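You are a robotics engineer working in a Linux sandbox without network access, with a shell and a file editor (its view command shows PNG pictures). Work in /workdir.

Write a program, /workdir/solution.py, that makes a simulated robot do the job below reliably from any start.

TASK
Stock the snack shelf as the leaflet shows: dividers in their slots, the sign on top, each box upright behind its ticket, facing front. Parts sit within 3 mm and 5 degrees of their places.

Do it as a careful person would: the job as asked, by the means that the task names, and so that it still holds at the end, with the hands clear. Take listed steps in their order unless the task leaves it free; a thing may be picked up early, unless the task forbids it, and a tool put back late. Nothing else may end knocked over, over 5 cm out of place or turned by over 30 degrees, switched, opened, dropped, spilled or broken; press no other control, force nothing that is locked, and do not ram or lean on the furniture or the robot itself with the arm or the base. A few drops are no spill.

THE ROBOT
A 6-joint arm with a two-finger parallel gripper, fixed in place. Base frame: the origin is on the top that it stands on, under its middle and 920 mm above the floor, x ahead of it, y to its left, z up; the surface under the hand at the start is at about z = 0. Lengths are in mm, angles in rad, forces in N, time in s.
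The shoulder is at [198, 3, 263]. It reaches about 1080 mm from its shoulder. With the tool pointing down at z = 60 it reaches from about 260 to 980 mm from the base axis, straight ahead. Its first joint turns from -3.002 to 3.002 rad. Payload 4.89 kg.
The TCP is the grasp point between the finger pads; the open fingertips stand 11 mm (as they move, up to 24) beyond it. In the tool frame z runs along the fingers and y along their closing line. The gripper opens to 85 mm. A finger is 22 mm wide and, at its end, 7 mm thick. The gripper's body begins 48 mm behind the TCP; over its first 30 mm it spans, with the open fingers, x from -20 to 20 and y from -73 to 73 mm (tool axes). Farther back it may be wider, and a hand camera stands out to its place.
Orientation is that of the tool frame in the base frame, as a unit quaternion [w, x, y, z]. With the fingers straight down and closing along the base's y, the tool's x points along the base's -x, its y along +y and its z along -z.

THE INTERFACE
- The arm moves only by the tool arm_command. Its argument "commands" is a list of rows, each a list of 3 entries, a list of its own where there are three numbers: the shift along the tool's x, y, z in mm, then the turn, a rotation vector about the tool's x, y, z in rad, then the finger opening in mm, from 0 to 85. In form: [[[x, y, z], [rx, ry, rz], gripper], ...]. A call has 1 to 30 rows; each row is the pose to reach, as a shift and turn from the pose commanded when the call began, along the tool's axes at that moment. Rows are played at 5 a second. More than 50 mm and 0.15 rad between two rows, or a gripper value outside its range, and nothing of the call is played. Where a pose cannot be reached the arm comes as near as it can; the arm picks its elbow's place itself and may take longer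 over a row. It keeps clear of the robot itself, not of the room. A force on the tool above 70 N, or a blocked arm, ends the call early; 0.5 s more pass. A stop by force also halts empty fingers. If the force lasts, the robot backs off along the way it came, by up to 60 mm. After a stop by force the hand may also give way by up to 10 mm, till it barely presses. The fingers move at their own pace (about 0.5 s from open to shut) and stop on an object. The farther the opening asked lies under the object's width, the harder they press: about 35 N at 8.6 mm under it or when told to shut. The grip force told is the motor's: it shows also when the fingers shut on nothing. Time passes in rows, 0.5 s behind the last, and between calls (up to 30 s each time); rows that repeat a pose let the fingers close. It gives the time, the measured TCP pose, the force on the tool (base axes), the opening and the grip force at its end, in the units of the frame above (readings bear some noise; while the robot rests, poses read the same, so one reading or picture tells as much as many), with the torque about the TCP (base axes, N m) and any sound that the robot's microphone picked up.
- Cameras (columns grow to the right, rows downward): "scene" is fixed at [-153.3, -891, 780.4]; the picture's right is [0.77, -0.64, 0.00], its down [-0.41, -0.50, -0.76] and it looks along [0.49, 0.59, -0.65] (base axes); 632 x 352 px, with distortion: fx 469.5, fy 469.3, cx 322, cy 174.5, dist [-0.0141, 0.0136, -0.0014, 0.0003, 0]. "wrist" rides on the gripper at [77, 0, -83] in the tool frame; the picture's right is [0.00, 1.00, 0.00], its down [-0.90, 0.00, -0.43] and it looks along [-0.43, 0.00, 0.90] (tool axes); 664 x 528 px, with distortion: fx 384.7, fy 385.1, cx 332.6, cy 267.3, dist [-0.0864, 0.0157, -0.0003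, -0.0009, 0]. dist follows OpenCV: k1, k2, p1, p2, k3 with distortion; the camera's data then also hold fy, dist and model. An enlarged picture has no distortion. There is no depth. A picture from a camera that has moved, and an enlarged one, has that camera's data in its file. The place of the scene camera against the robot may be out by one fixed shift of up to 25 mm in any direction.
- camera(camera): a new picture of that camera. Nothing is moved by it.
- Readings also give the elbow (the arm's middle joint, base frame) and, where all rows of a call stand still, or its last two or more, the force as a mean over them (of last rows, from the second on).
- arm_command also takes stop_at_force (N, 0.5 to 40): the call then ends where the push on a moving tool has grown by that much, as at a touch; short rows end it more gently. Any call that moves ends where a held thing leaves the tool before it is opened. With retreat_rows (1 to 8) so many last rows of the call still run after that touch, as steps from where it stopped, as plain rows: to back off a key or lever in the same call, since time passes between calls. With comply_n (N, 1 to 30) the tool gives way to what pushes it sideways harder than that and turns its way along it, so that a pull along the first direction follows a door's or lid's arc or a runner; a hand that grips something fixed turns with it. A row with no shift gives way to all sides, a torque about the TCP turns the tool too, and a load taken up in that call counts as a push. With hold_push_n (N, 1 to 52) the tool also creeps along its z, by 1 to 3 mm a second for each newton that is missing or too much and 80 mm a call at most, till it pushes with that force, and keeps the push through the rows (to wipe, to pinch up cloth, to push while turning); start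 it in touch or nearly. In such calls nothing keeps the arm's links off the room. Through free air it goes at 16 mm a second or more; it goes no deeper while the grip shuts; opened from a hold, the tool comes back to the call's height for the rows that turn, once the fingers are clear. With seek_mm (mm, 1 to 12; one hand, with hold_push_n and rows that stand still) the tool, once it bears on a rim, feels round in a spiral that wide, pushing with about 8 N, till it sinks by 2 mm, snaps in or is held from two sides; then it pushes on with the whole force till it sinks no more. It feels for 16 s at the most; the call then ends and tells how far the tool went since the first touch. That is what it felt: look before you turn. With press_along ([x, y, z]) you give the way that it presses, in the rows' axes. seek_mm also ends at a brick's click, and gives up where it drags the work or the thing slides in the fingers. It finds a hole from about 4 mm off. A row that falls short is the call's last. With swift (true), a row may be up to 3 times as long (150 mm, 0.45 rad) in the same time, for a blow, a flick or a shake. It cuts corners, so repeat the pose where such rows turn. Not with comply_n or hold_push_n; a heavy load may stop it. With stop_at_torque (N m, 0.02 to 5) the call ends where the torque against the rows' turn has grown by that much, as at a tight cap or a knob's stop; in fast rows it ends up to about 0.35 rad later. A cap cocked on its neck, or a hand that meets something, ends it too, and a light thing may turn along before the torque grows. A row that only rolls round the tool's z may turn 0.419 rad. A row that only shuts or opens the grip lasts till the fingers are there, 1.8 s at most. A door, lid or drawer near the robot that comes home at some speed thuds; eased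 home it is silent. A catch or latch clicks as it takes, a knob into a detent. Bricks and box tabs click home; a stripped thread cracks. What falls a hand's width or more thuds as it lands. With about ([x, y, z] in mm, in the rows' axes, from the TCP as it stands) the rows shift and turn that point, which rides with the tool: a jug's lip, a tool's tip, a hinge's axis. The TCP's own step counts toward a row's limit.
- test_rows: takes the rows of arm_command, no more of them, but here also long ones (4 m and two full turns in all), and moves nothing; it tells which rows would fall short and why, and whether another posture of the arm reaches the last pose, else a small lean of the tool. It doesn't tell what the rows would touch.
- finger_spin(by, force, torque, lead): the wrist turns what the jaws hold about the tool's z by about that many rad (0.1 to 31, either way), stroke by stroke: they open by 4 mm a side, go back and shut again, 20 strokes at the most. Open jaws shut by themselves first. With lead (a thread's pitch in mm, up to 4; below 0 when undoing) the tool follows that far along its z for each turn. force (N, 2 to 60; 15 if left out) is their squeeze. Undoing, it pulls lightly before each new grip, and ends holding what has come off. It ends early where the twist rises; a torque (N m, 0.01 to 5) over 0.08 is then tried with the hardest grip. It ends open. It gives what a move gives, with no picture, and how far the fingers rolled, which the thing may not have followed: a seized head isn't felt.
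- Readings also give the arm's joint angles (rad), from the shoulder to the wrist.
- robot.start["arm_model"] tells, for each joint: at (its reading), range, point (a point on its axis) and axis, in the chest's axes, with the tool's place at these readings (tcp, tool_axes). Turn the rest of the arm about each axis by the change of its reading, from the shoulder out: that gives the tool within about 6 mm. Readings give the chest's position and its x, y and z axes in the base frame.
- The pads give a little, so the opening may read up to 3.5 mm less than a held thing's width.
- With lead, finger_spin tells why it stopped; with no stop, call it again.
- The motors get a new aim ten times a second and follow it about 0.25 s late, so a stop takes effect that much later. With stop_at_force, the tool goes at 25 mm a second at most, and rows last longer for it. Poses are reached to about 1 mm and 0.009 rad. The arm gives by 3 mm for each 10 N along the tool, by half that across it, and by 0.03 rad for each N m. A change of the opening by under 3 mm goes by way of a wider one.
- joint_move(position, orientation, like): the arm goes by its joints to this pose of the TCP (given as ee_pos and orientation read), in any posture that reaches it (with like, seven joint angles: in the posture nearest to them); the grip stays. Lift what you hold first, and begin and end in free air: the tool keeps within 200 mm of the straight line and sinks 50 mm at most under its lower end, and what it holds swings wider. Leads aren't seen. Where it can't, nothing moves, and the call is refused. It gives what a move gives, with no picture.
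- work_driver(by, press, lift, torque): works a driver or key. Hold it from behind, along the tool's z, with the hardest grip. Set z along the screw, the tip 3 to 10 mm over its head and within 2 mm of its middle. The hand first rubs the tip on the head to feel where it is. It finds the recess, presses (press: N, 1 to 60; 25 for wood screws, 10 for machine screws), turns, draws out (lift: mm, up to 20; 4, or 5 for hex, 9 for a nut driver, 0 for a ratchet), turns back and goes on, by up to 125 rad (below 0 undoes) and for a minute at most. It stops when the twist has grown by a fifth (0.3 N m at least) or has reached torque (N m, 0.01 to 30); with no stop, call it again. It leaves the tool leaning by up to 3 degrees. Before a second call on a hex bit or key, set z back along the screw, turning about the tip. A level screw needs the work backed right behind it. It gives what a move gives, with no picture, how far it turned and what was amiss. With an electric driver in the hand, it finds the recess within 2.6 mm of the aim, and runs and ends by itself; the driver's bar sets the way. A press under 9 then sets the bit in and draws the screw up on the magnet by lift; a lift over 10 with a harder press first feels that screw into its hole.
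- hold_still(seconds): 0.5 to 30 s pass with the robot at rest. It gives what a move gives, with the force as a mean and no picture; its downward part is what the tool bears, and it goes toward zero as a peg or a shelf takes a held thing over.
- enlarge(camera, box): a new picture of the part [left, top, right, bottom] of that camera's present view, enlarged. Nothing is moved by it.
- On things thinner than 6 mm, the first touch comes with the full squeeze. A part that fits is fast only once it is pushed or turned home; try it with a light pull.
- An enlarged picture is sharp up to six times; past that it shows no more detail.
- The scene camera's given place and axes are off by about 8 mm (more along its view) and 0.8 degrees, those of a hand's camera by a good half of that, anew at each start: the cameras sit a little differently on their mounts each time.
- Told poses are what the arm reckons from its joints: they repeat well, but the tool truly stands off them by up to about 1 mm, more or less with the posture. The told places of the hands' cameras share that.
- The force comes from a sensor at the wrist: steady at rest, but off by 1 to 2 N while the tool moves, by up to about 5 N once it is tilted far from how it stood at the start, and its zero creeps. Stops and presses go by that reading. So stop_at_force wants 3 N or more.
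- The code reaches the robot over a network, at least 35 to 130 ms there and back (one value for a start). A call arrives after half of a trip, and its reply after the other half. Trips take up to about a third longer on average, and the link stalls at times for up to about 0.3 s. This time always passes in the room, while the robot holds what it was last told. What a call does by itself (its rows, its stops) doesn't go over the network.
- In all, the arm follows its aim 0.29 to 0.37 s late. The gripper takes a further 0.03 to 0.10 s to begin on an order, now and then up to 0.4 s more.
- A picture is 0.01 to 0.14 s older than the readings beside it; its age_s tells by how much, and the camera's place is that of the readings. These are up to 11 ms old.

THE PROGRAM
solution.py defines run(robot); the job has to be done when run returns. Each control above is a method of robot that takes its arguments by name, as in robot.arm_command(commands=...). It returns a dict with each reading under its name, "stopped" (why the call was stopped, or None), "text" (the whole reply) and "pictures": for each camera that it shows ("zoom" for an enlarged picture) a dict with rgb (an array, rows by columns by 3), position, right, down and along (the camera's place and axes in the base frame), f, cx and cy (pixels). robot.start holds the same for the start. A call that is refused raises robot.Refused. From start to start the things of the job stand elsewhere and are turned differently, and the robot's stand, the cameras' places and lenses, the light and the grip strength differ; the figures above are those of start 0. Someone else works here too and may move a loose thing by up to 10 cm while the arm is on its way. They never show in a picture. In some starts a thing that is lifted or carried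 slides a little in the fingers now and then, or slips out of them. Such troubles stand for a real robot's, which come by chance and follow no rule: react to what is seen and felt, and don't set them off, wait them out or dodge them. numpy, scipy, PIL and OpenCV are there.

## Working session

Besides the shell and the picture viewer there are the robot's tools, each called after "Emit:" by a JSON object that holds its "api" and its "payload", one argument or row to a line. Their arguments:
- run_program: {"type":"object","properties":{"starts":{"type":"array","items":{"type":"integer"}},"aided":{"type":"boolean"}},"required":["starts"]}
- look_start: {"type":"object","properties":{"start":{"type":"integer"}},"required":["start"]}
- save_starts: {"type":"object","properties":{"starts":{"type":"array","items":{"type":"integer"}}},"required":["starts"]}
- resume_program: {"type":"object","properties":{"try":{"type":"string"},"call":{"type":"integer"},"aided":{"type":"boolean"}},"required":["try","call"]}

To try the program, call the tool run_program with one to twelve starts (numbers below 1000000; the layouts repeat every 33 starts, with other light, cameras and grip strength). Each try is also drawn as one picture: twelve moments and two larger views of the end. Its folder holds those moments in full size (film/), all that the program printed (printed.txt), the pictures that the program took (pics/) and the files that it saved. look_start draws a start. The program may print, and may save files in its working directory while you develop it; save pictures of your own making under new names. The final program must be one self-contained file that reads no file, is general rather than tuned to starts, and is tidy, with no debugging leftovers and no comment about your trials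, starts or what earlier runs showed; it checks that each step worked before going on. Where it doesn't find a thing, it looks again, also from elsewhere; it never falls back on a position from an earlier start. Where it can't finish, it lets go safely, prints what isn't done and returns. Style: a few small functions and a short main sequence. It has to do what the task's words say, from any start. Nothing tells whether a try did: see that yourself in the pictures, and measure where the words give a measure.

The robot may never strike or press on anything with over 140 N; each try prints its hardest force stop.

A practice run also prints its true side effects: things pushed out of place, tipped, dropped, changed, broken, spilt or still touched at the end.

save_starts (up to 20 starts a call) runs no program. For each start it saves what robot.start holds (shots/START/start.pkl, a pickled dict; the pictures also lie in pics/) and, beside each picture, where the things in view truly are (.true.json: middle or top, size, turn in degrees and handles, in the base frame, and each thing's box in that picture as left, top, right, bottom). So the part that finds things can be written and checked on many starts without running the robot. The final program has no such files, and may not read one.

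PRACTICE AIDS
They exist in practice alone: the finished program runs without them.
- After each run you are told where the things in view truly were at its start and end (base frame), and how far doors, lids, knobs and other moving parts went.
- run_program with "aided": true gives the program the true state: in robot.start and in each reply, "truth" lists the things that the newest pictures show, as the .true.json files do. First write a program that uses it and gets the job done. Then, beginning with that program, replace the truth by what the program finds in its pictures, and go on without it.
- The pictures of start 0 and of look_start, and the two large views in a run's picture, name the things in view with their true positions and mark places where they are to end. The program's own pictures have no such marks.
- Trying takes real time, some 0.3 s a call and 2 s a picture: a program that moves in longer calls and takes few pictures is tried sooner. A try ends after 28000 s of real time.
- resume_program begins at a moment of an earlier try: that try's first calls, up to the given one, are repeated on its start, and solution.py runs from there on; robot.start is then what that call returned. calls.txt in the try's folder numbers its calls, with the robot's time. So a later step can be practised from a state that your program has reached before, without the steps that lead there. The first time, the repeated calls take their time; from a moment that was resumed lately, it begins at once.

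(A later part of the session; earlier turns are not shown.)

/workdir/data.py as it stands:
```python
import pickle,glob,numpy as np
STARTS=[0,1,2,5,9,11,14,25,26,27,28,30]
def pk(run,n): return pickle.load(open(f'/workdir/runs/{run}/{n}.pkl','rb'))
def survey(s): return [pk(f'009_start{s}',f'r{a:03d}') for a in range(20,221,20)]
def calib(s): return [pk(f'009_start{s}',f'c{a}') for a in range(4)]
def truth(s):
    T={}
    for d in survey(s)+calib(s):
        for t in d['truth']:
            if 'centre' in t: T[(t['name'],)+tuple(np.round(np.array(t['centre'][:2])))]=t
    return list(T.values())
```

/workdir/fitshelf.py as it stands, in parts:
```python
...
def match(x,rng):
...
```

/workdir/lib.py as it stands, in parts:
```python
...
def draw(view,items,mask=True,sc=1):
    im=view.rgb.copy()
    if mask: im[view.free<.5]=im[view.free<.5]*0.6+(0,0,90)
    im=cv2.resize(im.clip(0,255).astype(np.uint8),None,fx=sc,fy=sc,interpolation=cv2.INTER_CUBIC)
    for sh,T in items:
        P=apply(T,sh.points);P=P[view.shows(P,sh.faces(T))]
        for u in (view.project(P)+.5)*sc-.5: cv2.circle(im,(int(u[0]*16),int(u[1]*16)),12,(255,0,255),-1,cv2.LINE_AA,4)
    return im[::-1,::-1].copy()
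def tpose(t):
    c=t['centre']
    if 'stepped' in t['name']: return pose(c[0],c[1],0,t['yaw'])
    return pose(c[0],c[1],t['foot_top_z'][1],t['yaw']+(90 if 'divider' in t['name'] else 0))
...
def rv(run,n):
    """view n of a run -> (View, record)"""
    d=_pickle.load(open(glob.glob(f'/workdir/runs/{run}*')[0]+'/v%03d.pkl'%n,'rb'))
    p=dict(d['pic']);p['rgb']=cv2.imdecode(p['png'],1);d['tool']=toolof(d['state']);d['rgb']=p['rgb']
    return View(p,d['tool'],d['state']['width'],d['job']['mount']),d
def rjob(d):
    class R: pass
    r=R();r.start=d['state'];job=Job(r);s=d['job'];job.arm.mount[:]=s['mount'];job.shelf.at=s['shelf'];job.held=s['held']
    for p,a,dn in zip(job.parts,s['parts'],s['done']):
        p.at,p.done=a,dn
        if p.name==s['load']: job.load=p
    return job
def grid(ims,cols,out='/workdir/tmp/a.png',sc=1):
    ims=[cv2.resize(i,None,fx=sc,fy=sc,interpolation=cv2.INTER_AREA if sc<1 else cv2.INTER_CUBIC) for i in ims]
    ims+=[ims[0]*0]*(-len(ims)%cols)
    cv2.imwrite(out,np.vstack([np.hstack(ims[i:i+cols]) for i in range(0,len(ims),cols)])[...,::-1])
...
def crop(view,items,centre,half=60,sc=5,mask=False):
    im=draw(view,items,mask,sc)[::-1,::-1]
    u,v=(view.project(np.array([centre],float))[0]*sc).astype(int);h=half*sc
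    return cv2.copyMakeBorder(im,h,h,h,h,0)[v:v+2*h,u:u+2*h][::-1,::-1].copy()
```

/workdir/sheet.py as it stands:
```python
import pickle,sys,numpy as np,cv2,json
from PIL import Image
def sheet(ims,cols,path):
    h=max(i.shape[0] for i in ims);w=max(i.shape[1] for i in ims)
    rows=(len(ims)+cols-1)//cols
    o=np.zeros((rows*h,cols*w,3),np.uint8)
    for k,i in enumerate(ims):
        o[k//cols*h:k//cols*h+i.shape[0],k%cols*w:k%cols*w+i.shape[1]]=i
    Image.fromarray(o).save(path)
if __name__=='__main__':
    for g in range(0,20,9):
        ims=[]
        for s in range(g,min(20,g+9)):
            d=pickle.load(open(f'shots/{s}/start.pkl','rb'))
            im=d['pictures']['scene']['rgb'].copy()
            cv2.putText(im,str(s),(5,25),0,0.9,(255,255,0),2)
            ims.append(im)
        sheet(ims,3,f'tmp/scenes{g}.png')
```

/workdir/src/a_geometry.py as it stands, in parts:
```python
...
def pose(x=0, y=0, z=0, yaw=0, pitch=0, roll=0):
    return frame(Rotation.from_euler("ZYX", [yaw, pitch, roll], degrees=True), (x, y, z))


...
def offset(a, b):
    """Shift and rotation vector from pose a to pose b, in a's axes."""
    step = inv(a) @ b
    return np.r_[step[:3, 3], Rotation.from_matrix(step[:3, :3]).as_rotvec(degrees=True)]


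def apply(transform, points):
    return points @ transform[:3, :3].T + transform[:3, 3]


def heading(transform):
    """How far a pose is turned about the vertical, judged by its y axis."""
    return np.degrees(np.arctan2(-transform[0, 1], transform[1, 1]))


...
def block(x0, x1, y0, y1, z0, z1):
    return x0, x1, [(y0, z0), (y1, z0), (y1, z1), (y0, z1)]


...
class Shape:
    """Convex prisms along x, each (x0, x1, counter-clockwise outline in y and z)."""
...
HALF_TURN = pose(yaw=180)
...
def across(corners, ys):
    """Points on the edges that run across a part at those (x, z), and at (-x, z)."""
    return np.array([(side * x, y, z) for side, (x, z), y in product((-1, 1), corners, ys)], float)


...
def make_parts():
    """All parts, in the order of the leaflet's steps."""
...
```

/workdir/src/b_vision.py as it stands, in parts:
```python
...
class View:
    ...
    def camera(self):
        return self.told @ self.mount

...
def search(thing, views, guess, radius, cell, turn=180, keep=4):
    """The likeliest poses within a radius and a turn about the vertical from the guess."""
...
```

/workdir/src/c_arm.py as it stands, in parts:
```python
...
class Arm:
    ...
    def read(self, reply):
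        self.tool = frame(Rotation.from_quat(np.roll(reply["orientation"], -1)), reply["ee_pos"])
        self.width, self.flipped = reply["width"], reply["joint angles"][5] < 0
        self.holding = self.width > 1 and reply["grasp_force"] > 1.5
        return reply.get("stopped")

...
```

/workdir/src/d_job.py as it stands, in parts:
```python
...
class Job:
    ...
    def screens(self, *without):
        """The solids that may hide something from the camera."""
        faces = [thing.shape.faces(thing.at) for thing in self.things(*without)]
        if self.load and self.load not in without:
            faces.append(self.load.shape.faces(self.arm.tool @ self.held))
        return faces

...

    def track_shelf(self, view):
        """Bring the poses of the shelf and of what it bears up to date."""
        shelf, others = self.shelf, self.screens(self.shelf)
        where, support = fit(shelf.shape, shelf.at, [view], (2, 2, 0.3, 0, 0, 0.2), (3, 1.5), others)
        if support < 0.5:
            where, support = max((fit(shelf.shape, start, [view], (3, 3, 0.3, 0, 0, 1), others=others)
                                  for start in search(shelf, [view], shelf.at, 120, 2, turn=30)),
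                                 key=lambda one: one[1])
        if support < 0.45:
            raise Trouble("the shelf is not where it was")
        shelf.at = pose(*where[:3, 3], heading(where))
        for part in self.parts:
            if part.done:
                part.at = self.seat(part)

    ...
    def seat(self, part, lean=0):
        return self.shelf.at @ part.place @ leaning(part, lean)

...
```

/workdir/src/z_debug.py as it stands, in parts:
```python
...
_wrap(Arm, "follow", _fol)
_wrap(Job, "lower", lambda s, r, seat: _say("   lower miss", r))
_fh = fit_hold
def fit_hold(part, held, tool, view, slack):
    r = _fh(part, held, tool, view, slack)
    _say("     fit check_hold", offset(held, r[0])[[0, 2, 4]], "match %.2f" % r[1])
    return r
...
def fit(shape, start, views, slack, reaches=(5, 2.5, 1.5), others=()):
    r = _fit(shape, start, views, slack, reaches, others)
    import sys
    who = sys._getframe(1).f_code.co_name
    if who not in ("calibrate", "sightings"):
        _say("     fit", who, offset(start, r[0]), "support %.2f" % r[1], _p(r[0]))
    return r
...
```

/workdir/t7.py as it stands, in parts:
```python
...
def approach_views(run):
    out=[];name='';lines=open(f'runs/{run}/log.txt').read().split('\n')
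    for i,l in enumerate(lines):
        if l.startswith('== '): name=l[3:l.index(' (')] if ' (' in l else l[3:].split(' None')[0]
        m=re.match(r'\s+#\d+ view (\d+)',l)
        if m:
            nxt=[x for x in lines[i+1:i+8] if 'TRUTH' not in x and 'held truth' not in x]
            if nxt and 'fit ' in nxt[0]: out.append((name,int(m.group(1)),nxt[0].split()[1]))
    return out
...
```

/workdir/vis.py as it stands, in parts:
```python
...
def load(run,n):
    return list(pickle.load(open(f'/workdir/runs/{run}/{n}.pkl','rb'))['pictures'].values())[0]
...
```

Emit:
{"api": "run_program", "payload": {
  "starts": [3,6],
  "aided": true
}}

```text
start 3: the program ran to its end; ended at 755 s after 485 calls; force stops 0; side effects: none; picture: runs/017_start3/film.png
truly, at the start (base frame, mm): stepped snack shelf middle [344.0, -57.0, 56.0], turned -90.0 degrees; shelf divider middle [247.0, 292.0, 30.0], turned -92.0 degrees; mint box middle [308.0, 250.0, 39.0], turned -88.0 degrees; shelf divider middle [246.0, 262.0, 30.0], turned -92.0 degrees; toffee box middle [389.0, 236.0, 37.0], turned -90.0 degrees; shelf divider middle [277.0, -425.0, 30.0], turned -94.0 degrees; fig roll box middle [352.0, -379.0, 41.0], turned -97.0 degrees; shelf divider middle [279.0, -395.0, 30.0], turned -94.0 degrees; almond box middle [345.0, -492.0, 38.0], turned -93.0 degrees; pretzel box middle [393.0, 350.0, 54.0], turned -93.0 degrees; shelf divider middle [245.0, 232.0, 30.0], turned -92.0 degrees; wafer box middle [321.0, 353.0, 52.0], turned -95.0 degrees; shelf divider middle [244.0, 202.0, 30.0], turned -92.0 degrees; cocoa box middle [417.0, -497.0, 56.0], turned -92.0 degrees; shelf divider middle [281.0, -365.0, 30.0], turned -94.0 degrees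; oat box middle [272.0, -499.0, 50.0], turned -92.0 degrees
truly, at the end (base frame, mm): stepped snack shelf middle [344.0, -57.0, 56.0], turned -90.0 degrees; gummy box middle [287.0, 112.0, 52.0], turned -90.0 degrees; mint box middle [289.0, 38.0, 57.0], turned -90.0 degrees; toffee box middle [289.0, -43.0, 55.0], turned -90.0 degrees; fig roll box middle [290.0, -130.0, 59.0], turned -90.0 degrees; almond box middle [291.0, -218.0, 56.0], turned -90.0 degrees; shelf divider middle [289.0, -81.0, 34.0], turned 90.0 degrees; shelf divider middle [290.0, -177.0, 34.0], turned 90.0 degrees; oat box middle [364.0, -141.0, 124.0], turned -89.0 degrees; shelf divider middle [366.0, -171.0, 90.0], turned -90.0 degrees; cheese bite box middle [364.0, -214.0, 128.0], turned -90.0 degrees; header sign middle [415.0, -56.0, 159.0], turned -90.0 degrees; can of tuna middle [167.0, -245.0, 19.0], turned -90.0 degrees; sponge middle [170.0, -395.0, 16.0]; stock tray middle [344.0, -435.0, 8.0], turned -94.0 degrees; shortbread box middle [183.0, -575.0, 38.0], turned -87.0 degrees
back divider 2: it is not in its place
sign: it does not stay put
Not done: ['back divider 2']

start 6: the program ran to its end; ended at 644 s after 435 calls; force stops 0; side effects: none; picture: runs/017_start6/film.png
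truly, at the start (base frame, mm): stepped snack shelf middle [360.0, 30.0, 56.0], turned -98.0 degrees; gummy box middle [257.0, 468.0, 34.0], turned -65.0 degrees; shelf divider middle [264.0, 402.0, 30.0], turned -95.0 degrees; mint box middle [332.0, 345.0, 39.0], turned -94.0 degrees; shelf divider middle [262.0, 372.0, 30.0], turned -95.0 degrees; toffee box middle [404.0, 339.0, 37.0], turned -93.0 degrees; shelf divider middle [285.0, -340.0, 30.0], turned -88.0 degrees; fig roll box middle [355.0, -287.0, 41.0], turned -91.0 degrees; shelf divider middle [284.0, -310.0, 30.0], turned -88.0 degrees; almond box middle [360.0, -400.0, 38.0], turned -87.0 degrees; pretzel box middle [413.0, 452.0, 54.0], turned -96.0 degrees; shelf divider middle [259.0, 342.0, 30.0], turned -95.0 degrees; wafer box middle [341.0, 458.0, 52.0], turned -98.0 degrees; shelf divider middle [257.0, 312.0, 30.0], turned -95.0 degrees; cocoa box middle [432.0, -398.0, 56.0], turned -86.0 degrees; shelf divider middle [283.0, -280.0, 30.0], turned -88.0 degrees
truly, at the end (base frame, mm): stepped snack shelf middle [360.0, 30.0, 56.0], turned -98.0 degrees; gummy box middle [328.0, 206.0, 52.0], turned -98.0 degrees; mint box middle [320.0, 132.0, 57.0], turned -98.0 degrees; toffee box middle [307.0, 52.0, 55.0], turned -98.0 degrees; fig roll box middle [296.0, -33.0, 59.0], turned -98.0 degrees; almond box middle [285.0, -121.0, 56.0], turned -98.0 degrees; pretzel box middle [400.0, 178.0, 128.0], turned -98.0 degrees; wafer box middle [391.0, 94.0, 126.0], turned -98.0 degrees; shelf divider middle [290.0, -81.0, 34.0], turned -98.0 degrees; cocoa box middle [380.0, 16.0, 130.0], turned -97.0 degrees; oat box middle [368.0, -55.0, 124.0], turned -98.0 degrees; shelf divider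 middle [365.0, -85.0, 90.0], turned 82.0 degrees; cheese bite box middle [359.0, -127.0, 128.0], turned -98.0 degrees; header sign middle [431.0, 21.0, 159.0], turned -98.0 degrees; can of tuna middle [167.0, -145.0, 19.0], turned -90.0 degrees; sponge middle [170.0, -295.0, 16.0]
Not done: []
```

```bash
cd /workdir && cat > rep.py <<'E'
"""compact report of runs: rep.py 017"""
from lib import *
import sys,re,os,pickle
def report(run):
    L=open(f'runs/{run}/log.txt').read().split('\n');name='';out=[];cur=None
    for l in L:
        if l.startswith('== '):
            name=re.match(r'== (.*?) (\(|None)',l).group(1);cur=[name.replace('divider ','d').replace('back ','b').replace('front ','f')[:6]];out.append(cur)
        if cur is None: continue
        m=re.search(r'view (\d+)',l)
        if m and len(cur)==1: cur.append('v'+m.group(1))
        nums=lambda:np.array(re.findall(r'-?\d+\.?\d*',l[l.index('['):l.index(']')]),float)
        if 'fit check_hold' in l:
            e=nums();mt=float(l.split()[-1])
            if abs(e[1])>2.5 or abs(e[2])>1.2 or abs(e[0])>1.5 or mt<.35: cur.append('hold(%.0f,%.0f,%.0f m%.2f)'%(*e,mt))
        elif 'lower miss' in l:
            e=nums()
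            if abs(e[2])>3 or abs(e[4])>1.5 or norm(e[:2])>1.8: cur.append('miss(%.0f,%.0f,%.0f p%.0f)'%tuple(e[[0,1,2,4]]))
        elif 'SEEK' in l: cur.append('SEEK'+''.join(re.findall(r'\[[^\]]*\]',l)[:1]))
        elif 'TROUBLE' in l: cur.append('!!'+l[len(name)+12:][:50])
        elif ' spot ' in l: cur.append('spot')
        elif ' test:' in l: cur.append('T')
        elif 'joint' in l and '#' in l: cur.append('flip')
        elif 'left the tool' in l: cur.append('LEFT')
        elif 'fit sightings' in l:
            if '[' not in l or norm(nums())>3.5: cur.append('sight'+(str(nums().round()) if '[' in l else '-'))
        elif 'fit verify' in l:
            if '[' not in l or norm(nums()[:2])>2.4: cur.append('ver'+(str(nums()) if '[' in l else '-'))
        elif 'track_shelf' in l:
            sp=float(re.search(r'support ([\d.]+)',l).group(1))
            if sp<.55 or norm(nums()[:2])>1.6: cur.append('shelf%s%.2f'%(nums()[:2],sp))
        elif 'thud' in l or 'crack' in l: cur.append('SOUND')
    print(run,'|',' | '.join(' '.join(c) for c in out if len(c)>2),'|',[l for l in L if l.startswith('END')],'TRACEBACK' if any('Traceback' in l for l in L) else '')
    fs=sorted(glob.glob(f'runs/{run}/v*.pkl'));last={};
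    for f in fs:
        d=pickle.load(open(f,'rb'));S=d['job']['shelf']
        if S is None or not d['truth']: continue
        for p in PARTS:
            c=apply(S@p.place,np.array([0,0,-p.size[2]/2]));key='divider' if 'divider' in p.name else p.name[:3]
            if key!='divider': ts=[t for t in d['truth'] if key in t['name'] and 'yaw' in t]
            else: ts=[t for t in d['truth'] if key in t['name'] and 'centre' in t and norm(t['centre']-c)<25]
            if ts: last[p.name]=((ts[0]['centre']-c)@S[:3,:3],(ts[0]['yaw']-heading(S)+(90 if key=='divider' else 180))%(180 if key=='divider' else 360)-(90 if key=='divider' else 180),ts[0].get('tilt'))
    if last:
        print('   unseen',[p.name for p in PARTS if p.name not in last],'off:',[(k,e.round(1).tolist(),round(y),t) for k,(e,y,t) in last.items() if norm(e)>2.3 or abs(y)>2.5 or (t or 0)>2])
        E=np.array([e for k,(e,y,t) in last.items() if 'div' not in k and norm(e)<6]);print('   boxes mean',E.mean(0),'sd',E.std(0))
PARTS=make_parts()
for a in sys.argv[1:]:
    for r in sorted(glob.glob(f'runs/{a}*')): report(os.path.basename(r))
E
python3 rep.py 017
```

```text
017_start3 | bd1 v14 sight[   0.    0. -180.] | bd2 v18 hold(-0,-5,0 m0.83) miss(1,0,-4 p0) ver- !!it is not in its place | bd3 v22 sight[   0.   -1. -178.] hold(0,-5,0 m0.84) SEEK[2.1, 0.3, -25.7] miss(2,-0,-5 p-0) SEEK[2.0, 0.8, -25.8] miss(2,-0,-4 p0) | fd1 v31 sight[ -0.  -0. 179.] hold(-0,-3,0 m0.84) | fd3 v39 sight[ -1.   0. 179.] | fd4 v43 hold(-0,-3,0 m0.84) miss(0,0,-3 p0) | sign flip sight[  0.   0. 180.] sight[  1.   0. 180.] sight[   1.    0. -180.] sight[   1.   -0. -180.] !!it does not stay put | sign v55 ver[ -2.    2.9 179.8] | pretze v59 hold(3,-3,-1 m0.64) miss(3,0,-2 p-1) | cheese v75 sight[-3. -0.  1.] hold(2,1,0 m0.47) |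 gummie flip hold(0,-0,0 m0.29) | fig ro v91 hold(3,-4,-2 m0.54) miss(4,-1,-3 p-3) | almond v95 ver[ 1.5 -2.3 -0.4] | ['END real 945 cpu 79'] 
   unseen ['back divider 4', 'sign', 'cheese bites'] off: []
   boxes mean [0.18 0.2  0.61] sd [0.7  0.59 0.07]
017_start6 | bd1 v14 hold(-0,-4,0 m0.84) miss(1,0,-4 p0) | bd2 v18 sight[  -1.    0. -179.] hold(-0,-3,0 m0.84) | bd3 v22 sight[  -1.    0. -180.] | bd4 v26 hold(-0,4,0 m0.64) SEEK[2.0, 0.1, -25.2] miss(2,-0,3 p-0) | fd2 v34 sight[ -0.  -1. 179.] | fd3 v38 sight[  0.  -1. 178.] | sign v46 hold(0,3,-0 m0.44) ver[ 0.7  2.5 -0.2] | cocoa v58 hold(-1,-6,0 m0.60) | gummie v70 hold(1,-0,0 m0.27) | toffee flip sight[0. 1. 4.] | fig ro v82 hold(-3,-3,2 m0.45) miss(-3,0,-2 p2) | almond v86 sight[ 0.  2. -3.] | ['END real 841 cpu 71'] 
   unseen ['back divider 4', 'sign', 'oats', 'cheese bites'] off: []
   boxes mean [0.22 0.47 0.16] sd [0.42 1.05 0.  ]
```

```bash
cd /workdir && grep -E "^==|fit |lower|held truth|SEEK| view " runs/017_start3/log.txt | awk '/^== back divider 2/{p=1} /^== back divider 4/{p=0} /^== pretz/{p=1} /^== wafers/{p=0} /^== fig/{p=1} /^== alm/{p=0} p' | cut -c1-130; cat > tmp/x.py <<'E'
import sys;sys.path.insert(0,'/workdir')
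from lib import *
ims=[]
for n,k in ((21,1),(47,8),(48,8),(55,8),(58,8)):
    v,d=rv('017_start3',n);j=rjob(d);p=j.parts[k]
    ims.append(draw(v,[(p.outline,p.at)],False))
v,d=rv('017_start6',49);j=rjob(d);p=j.parts[8];ims.append(draw(v,[(p.outline,j.seat(p))],False))
grid(ims,3,sc=.85)
E
python3 tmp/x.py
```

```text
== back divider 2 (276.6 -425.3 55.9 | 175.6) real 140 cpu 38
   #65 view 18
   #68 view 19
     fit sightings [ 0.8 -0.9  0. ] [   0.8   -0.9 -180. ] [0.74, 0.68, 0.0]
   #76 view 20
      held truth - belief [-1.5  0.4 -0. ] 90.0 0
     fit check_hold [-0.1 -4.7  0. ] match 0.83
     fit track_shelf [ 0.1  0.1  0.2  0.  -0.  -0. ] support 0.72 (343.6 -56.9 -0.3 | -89.6)
   lower miss [ 1.1  0.  -4.4  0.   0.1  0.1]
   #83 view 21
     fit verify
== back divider 3 (278.1 -395.5 55.8 | 174.4) real 192 cpu 39
   #88 view 22
   #91 view 23
     fit sightings [   0.2   -1.  -178.5] [ 0.2 -1.   1.4] [0.67, 0.63, 0.0]
   #99 view 24
      held truth - belief [-1.  -0.6  0.7] 90.0 1
     fit check_hold [ 0.  -5.3  0. ] match 0.84
     fit track_shelf [ 0.1 -0.  -0.   0.   0.   0. ] support 0.71 (343.5 -57.0 -0.3 | -89.6)
   SEEK the tool went since the first touch: [2.1, 0.3, -25.7]
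   lower miss [ 2.1 -0.1 -5.2 -0.1 -0.3 -0.1]
   #105 view 25
      held truth - belief [-1.2 -0.3  5.3] 90.0 0
     fit check_hold [-0.   0.7  0. ] match 0.85
     fit track_shelf [-0.2 -0.  -0.   0.   0.  -0. ] support 0.71 (343.5 -56.8 -0.3 | -89.6)
   SEEK the tool went since the first touch: [2.0, 0.8, -25.8]
   lower miss [ 1.8 -0.  -4.5 -0.5  0.  -0.1]
   #113 view 26
     fit verify [-0.8 -0.6 -0.6] [-0.8 -0.6 -0.7] [0.62, 0.63, 0.0]
== pretzels (393.3 350.4 104.2 | -93.0) real 568 cpu 59
   #291 view 59
     fit sightings [-1.6 -0.5  0.6] [-1.6 -0.4  0.6] [  -1.9    1.8 -179.2] [0.66, 0.85, 0.52]
   #298 view 60
      held truth - belief [ 0.3 -2.  -0.3] -90.0 0
     fit check_hold [ 1.4  1.  -0. ] match 0.66
     fit track_shelf [-0.1  0.1  0.  -0.   0.   0.1] support 0.79 (343.3 -57.2 -0.3 | -89.6)
   #301 view 61
      held truth - belief [-0.   0.3 -1.1] -90.0 0
     fit check_hold [ 2.9 -3.  -1.2] match 0.64
   lower miss [ 3.1  0.4 -1.6  0.  -1.3  0.1]
   #306 view 62
     fit verify [-1.3 -0.7  0.5] [-1.1 -0.7  0.4] [  -1.7    1.6 -179.1] [0.67, 0.9, 0.47]
== fig rolls (352.3 -379.1 78.2 | -96.5) real 866 cpu 75
   #451 view 91
     fit sightings [-0.9 -0.2 -0.7] [-0.9 -0.2 -0.7] [  -3.4    1.8 -179.5] [0.7, 0.87, 0.52]
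   #458 view 92
      held truth - belief [ 0.5  0.4 -0.9] -90.0 8
     fit check_hold [ 0.2 -0.   0. ] match 0.43
     fit track_shelf [ 1.   0.  -0.1  0.   0.  -0.1] support 0.80 (343.6 -57.8 -0.6 | -89.8)
   #461 view 93
      held truth - belief [ 0.3  0.1 -0.9] -90.0 7
     fit check_hold [ 3.1 -3.7 -2.5] match 0.54
   lower miss [ 3.5 -0.8 -2.6  0.  -2.6 -0.3]
   #466 view 94
     fit verify [ 0.8 -0.9  0.1] [ 0.8 -0.9  0.2] [  -0.3    2.6 -179.3] [0.74, 0.76, 0.45]
```

View /workdir/tmp/a.png

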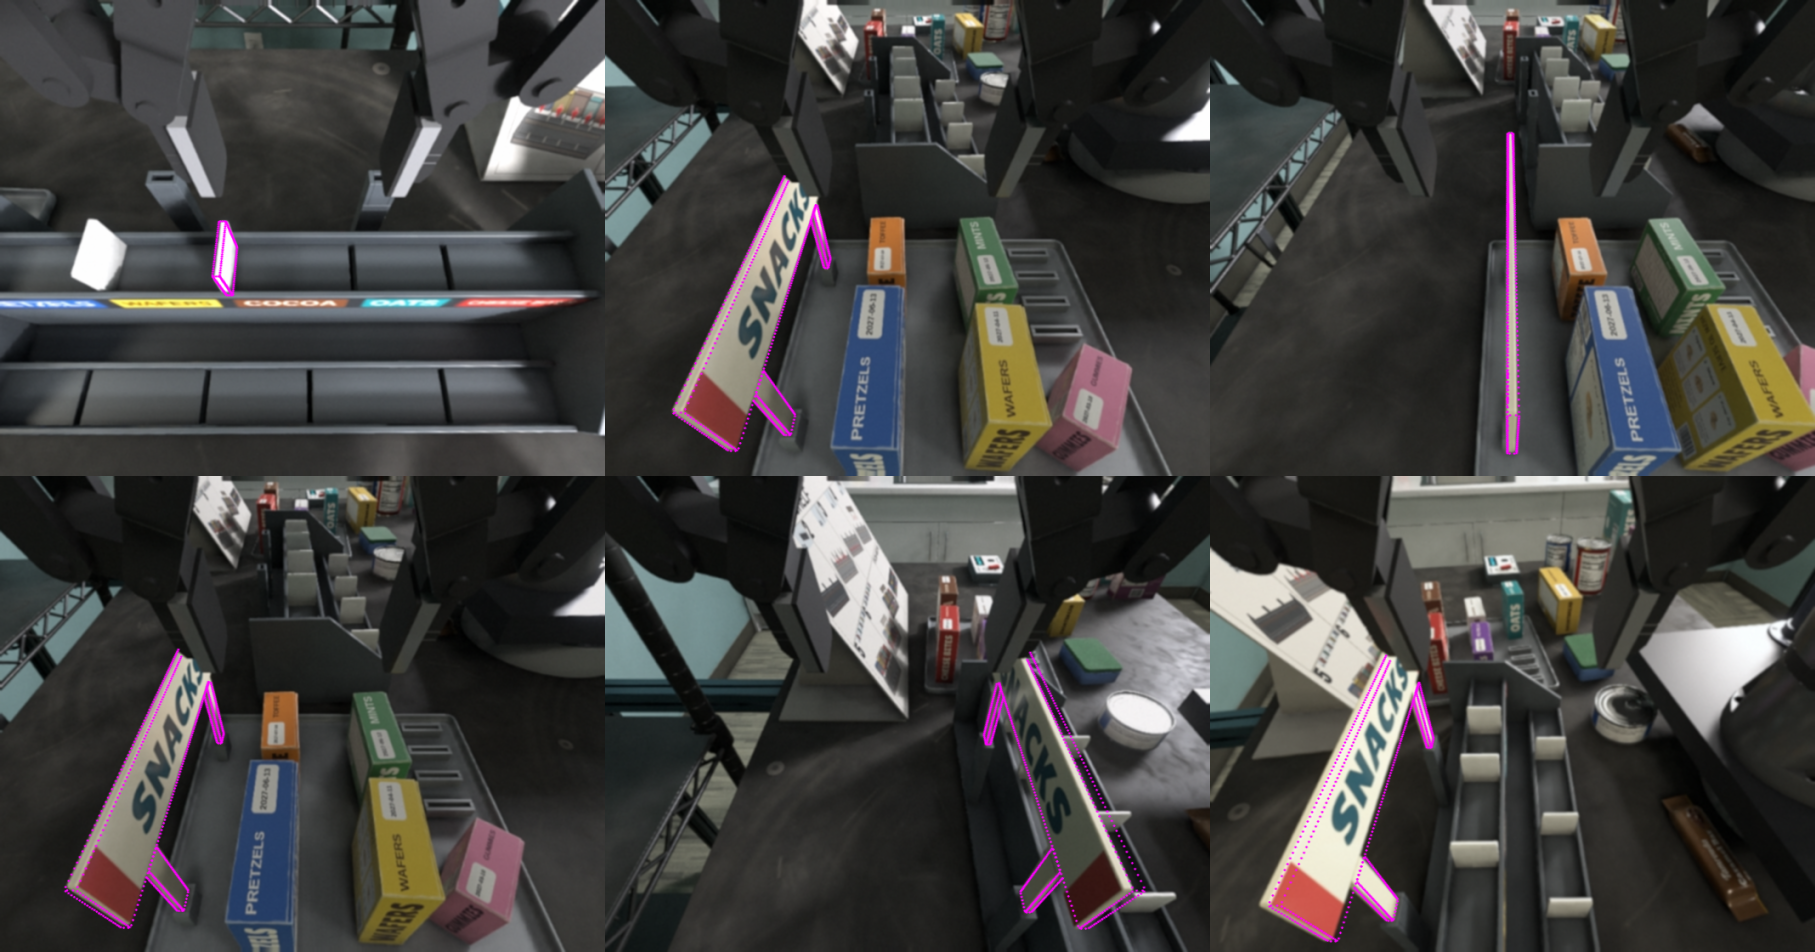

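```bash
cd /workdir && cat > tmp/x.py <<'E'
import sys;sys.path.insert(0,'/workdir')
from lib import *
import json
ims=[]
for run,ns in (('017_start3',(18,22,31)),('017_start6',(14,26,34))):
 for k in (0,1):
  for n in ns:
    v,d=rv(run,n+k);j=rjob(d);p=[p for p in j.parts if not p.done and p.at is not None and 'div' in p.name]
    p=min(p,key=lambda p:norm(p.at[:2,3]-rv(run,n+1)[1]['tool'][:2,3]))
    T=[tpose(t) for t in d['truth'] if 'divider' in t['name'] and norm(t['centre'][:2]-p.at[:2,3])<8];T=T[0] if T else p.at
    sh=Shape([block(-17,17,-2,2,-38,0)],4)
    ims.append(crop(v,[(sh,T)],apply(T,np.array([0,0,-22.])),60,5)[:,150:450])
grid(ims,6)
for s in range(33):
    f=glob.glob(f'shots/{s}/pics/*.true.json')
    print({t['yaw'] for g in f for J in [json.load(open(g))] for t in (J if isinstance(J,list) else [v for v in J.values() if isinstance(v,list)][0]) if 'sign' in t['name']},end='')
E
python3 tmp/x.py
```

```text
set()set(){-89.0}set()set()set()set()set()set()set()set()set()set()set()set()set()set()set()set()set()set()set()set()set()set()set()set()set()set()set()set()set()set()
```

View /workdir/tmp/a.png

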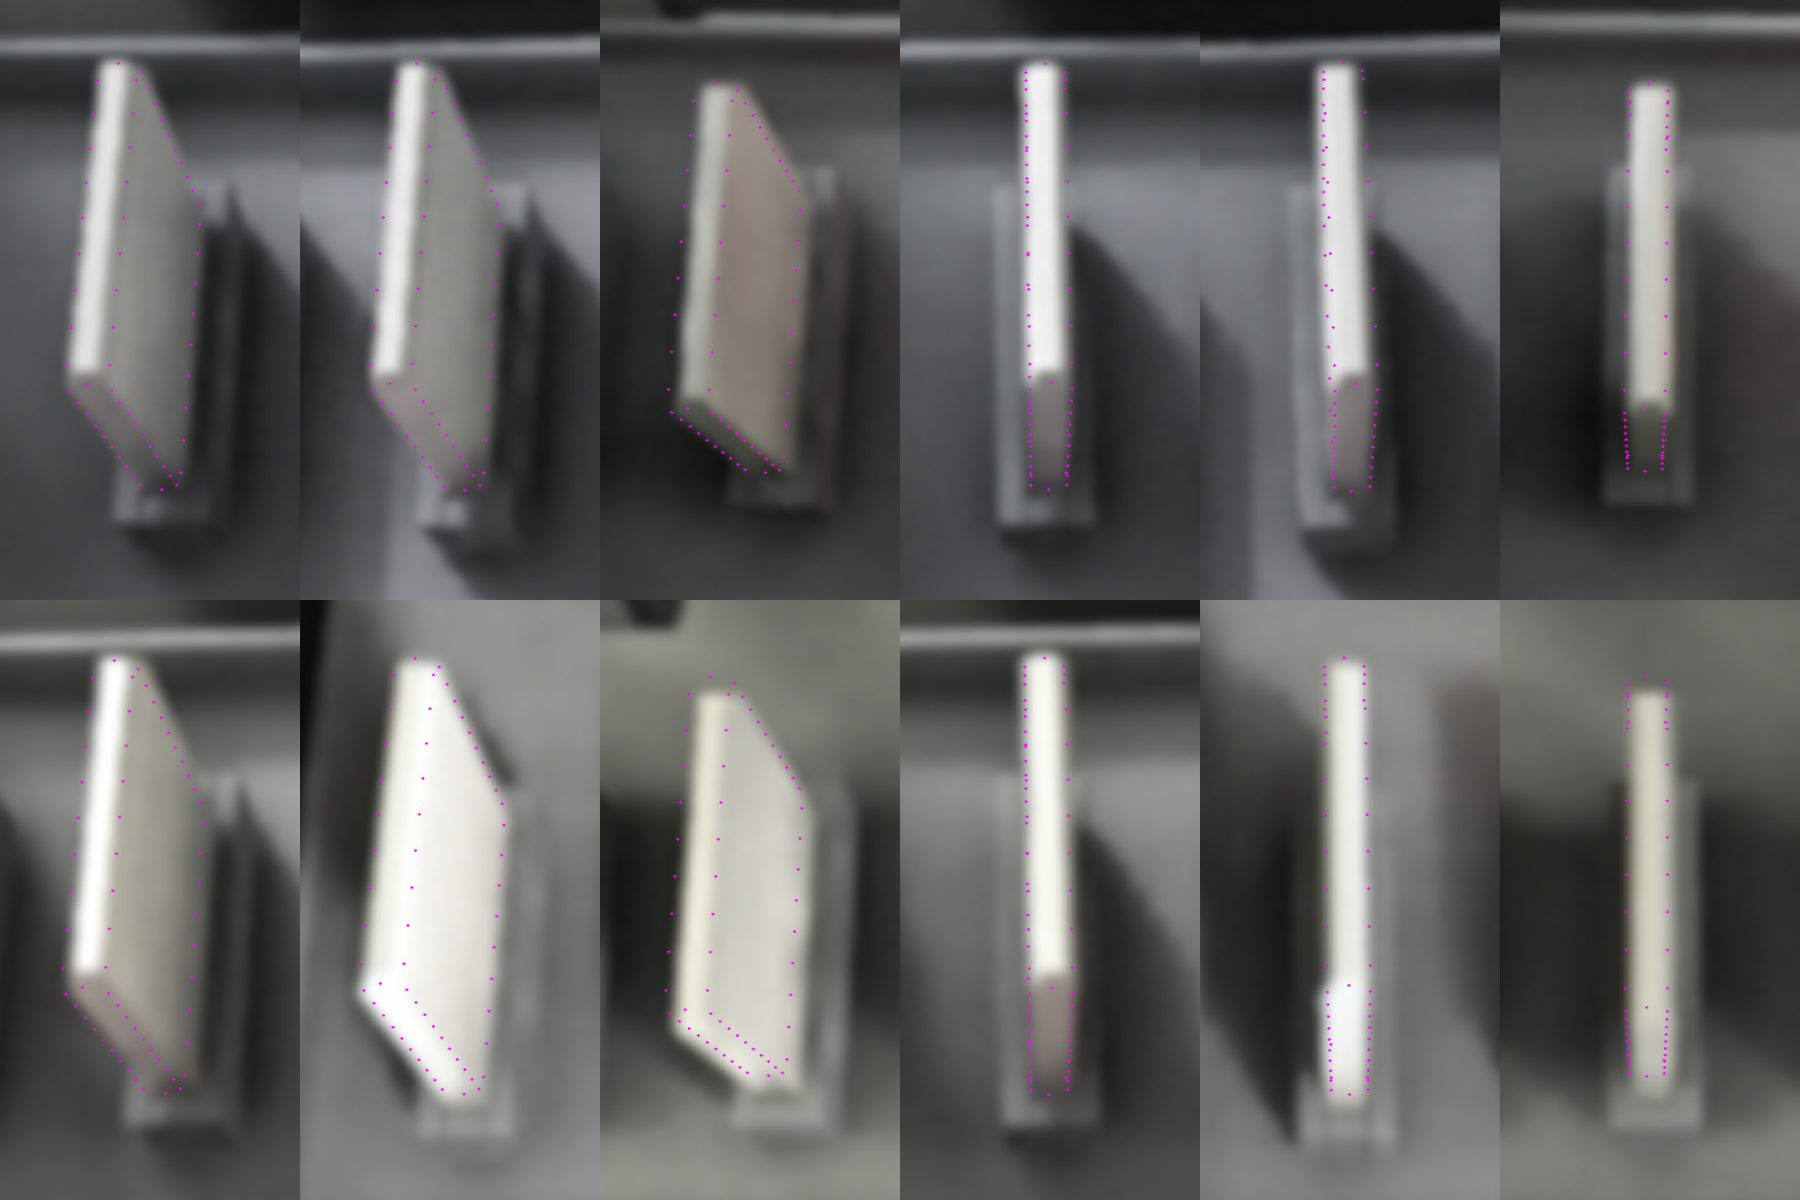

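```bash
cd /workdir && cat > t13.py <<'E'
from lib import *
from t7 import approach_views
import copy
def cham(top,full=17,zb=38):
    s=Shape([block(-full,full,-2,2,-zb,0)],1.4);P=s.points.copy();W=s.ways
    m=(P[:,2]>-.1)&(abs(W[:,1])>.9);P[m,0]=np.sign(P[m,0])*top;s.points=P;return s
data=[];hold=[]
for run in ('017_start3','017_start6','014_start4','014_start5','011_start4'):
    first={}
    for name,n,kind in approach_views(run):
        if 'divider' not in name: continue
        v,d=rv(run,n);j=rjob(d);p=[p for p in j.parts if p.name==name][0]
        if kind=='sightings':
            first.pop(name,None)
            tr=[tpose(t) for t in d['truth'] if 'divider' in t['name'] and t['tilt']<3 and norm(t['centre'][:2]-p.at[:2,3])<8]
            if tr and run[:3]=='017':
                T=tr[0] if apply(inv(tr[0]),v.camera[:3,3])[0]>0 else tr[0]@HALF_TURN
                data.append((run,[rv(run,n-1)[0],v],T,j.screens(p)))
        if kind=='check_hold' and name not in first:
            first[name]=1;T=d['tool']@j.held;c=apply(T,np.array([0,0,-26]));tr=[t for t in d['truth'] if 'divider' in t['name'] and norm(t['centre']-c)<25]
            if tr: hold.append((run,v,d['tool'],p,j.held,(np.array(tr[0]['centre'])-c)@T[:3,:3],np.sign(apply(inv(T),v.camera[:3,3])[0])))
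for key,sh in (('17',cham(17)),('16.4',cham(16.4)),('15.8',cham(15.8)),('15.3',cham(15.3)),('16 16.7',cham(16,16.7)),('16 16.5',cham(15.8,16.5))):
  for use in ([0,1],[1],[0]):
    R=np.array([offset(T,fit(sh,T@pose(x,.5),[vs[i] for i in use],(3,3,.3,0,0,4),others=o)[0])[0] for run,vs,T,o in data for x in (-1,1)])
    print(key,use,'%.2f %.2f %.1f'%(R.mean(),R.std(),abs(R).max()),end='   ')
  print()
for key,mk,sx in (('bottom .3',across([(17,-50)],(-.7,0,.7)),.3),('bottom 1',across([(17,-50)],(-.7,0,.7)),1),('+far 1',np.vstack([across([(17,-50)],(-.7,0,.7)),across([(16.3,0)],(-.5,.5))]),1),('+far only',None,1),('51',across([(17,-51)],(-.7,0,.7)),1)):
    R=[]
    for run,v,tool,p,held,e,sg in hold:
        p.marks=mk if mk is not None else np.vstack([across([(17,-50)],(-.7,0,.7)),[(-16.5*sg,y,0) for y in (-.5,.5)]])
        H,m=fit_hold(p,held,tool,v,(sx,.1));o=offset(held,H);R.append(((o[0]-e[0])*sg,o[2]-e[2]))
    R=np.array(R);print(key,R.mean(0),R.std(0),abs(R).max(0),R[:,0].round(1).tolist() if 'only' in key or key=='bottom 1' else '')
print([round(h[5][2]) for h in hold])
E
python3 t13.py
```

```text
17 [0, 1] 0.22 0.96 2.0   17 [1] 0.25 1.20 2.0   17 [0] 0.86 0.73 2.1   
16.4 [0, 1] 0.23 0.89 2.0   16.4 [1] 0.28 0.74 1.4   16.4 [0] 0.85 0.72 2.1   
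15.8 [0, 1] 0.27 0.90 2.0   15.8 [1] 0.32 0.95 1.7   15.8 [0] 0.87 0.73 2.1   
15.3 [0, 1] 0.28 0.92 2.0   15.3 [1] 0.21 1.09 1.9   15.3 [0] 0.91 0.70 2.1   
16 16.7 [0, 1] 0.49 0.90 2.2   16 16.7 [1] 0.36 0.94 2.0   16 16.7 [0] 0.99 0.74 2.3   
16 16.5 [0, 1] 0.72 0.91 2.3   16 16.5 [1] 0.45 1.09 2.2   16 16.5 [0] 1.07 0.75 2.4   
bottom .3 [ 0.92 -0.15] [1.02 4.32] [ 2.72 17.6 ] 
bottom 1 [ 0.66 -0.03] [0.87 1.56] [2.41 4.72] [0.2, 0.0, 0.2, 0.1, 0.0, 0.6, -0.5, 1.5, 1.3, 0.9, 2.3, 2.1, 2.3, 2.1, 2.4, 1.6, 0.1, 0.3, -0.2, -0.5, 0.3, 0.2, 0.7, 0.8, 0.7, 0.7, 0.1, 0.6, -0.1, -0.6, -0.0]
+far 1 [0.93 0.95] [0.75 0.75] [3.04 3.05] 
+far only [0.83 0.52] [0.95 1.65] [3.04 7.32] [0.9, 0.5, -1.5, 0.6, 0.5, 0.9, 0.4, 2.0, 2.0, 1.7, 2.0, 2.9, 3.0, 2.1, 1.2, 0.8, 0.1, 0.3, -0.5, 0.0, 0.3, 1.0, 0.9, 0.8, 0.7, 1.0, 0.3, 0.3, 0.2, -0.3, 0.2]
51 [0.33 0.13] [0.87 1.6 ] [2.4  5.72] 
[1, 0, 1, 0, 1, 1, 0, 0, 1, 1, 1, 1, 0, 0, -7, -4, 1, 0, 0, 0, 1, 1, 1, 0, 1, 0, 0, -3, 0, 1, 0]
```

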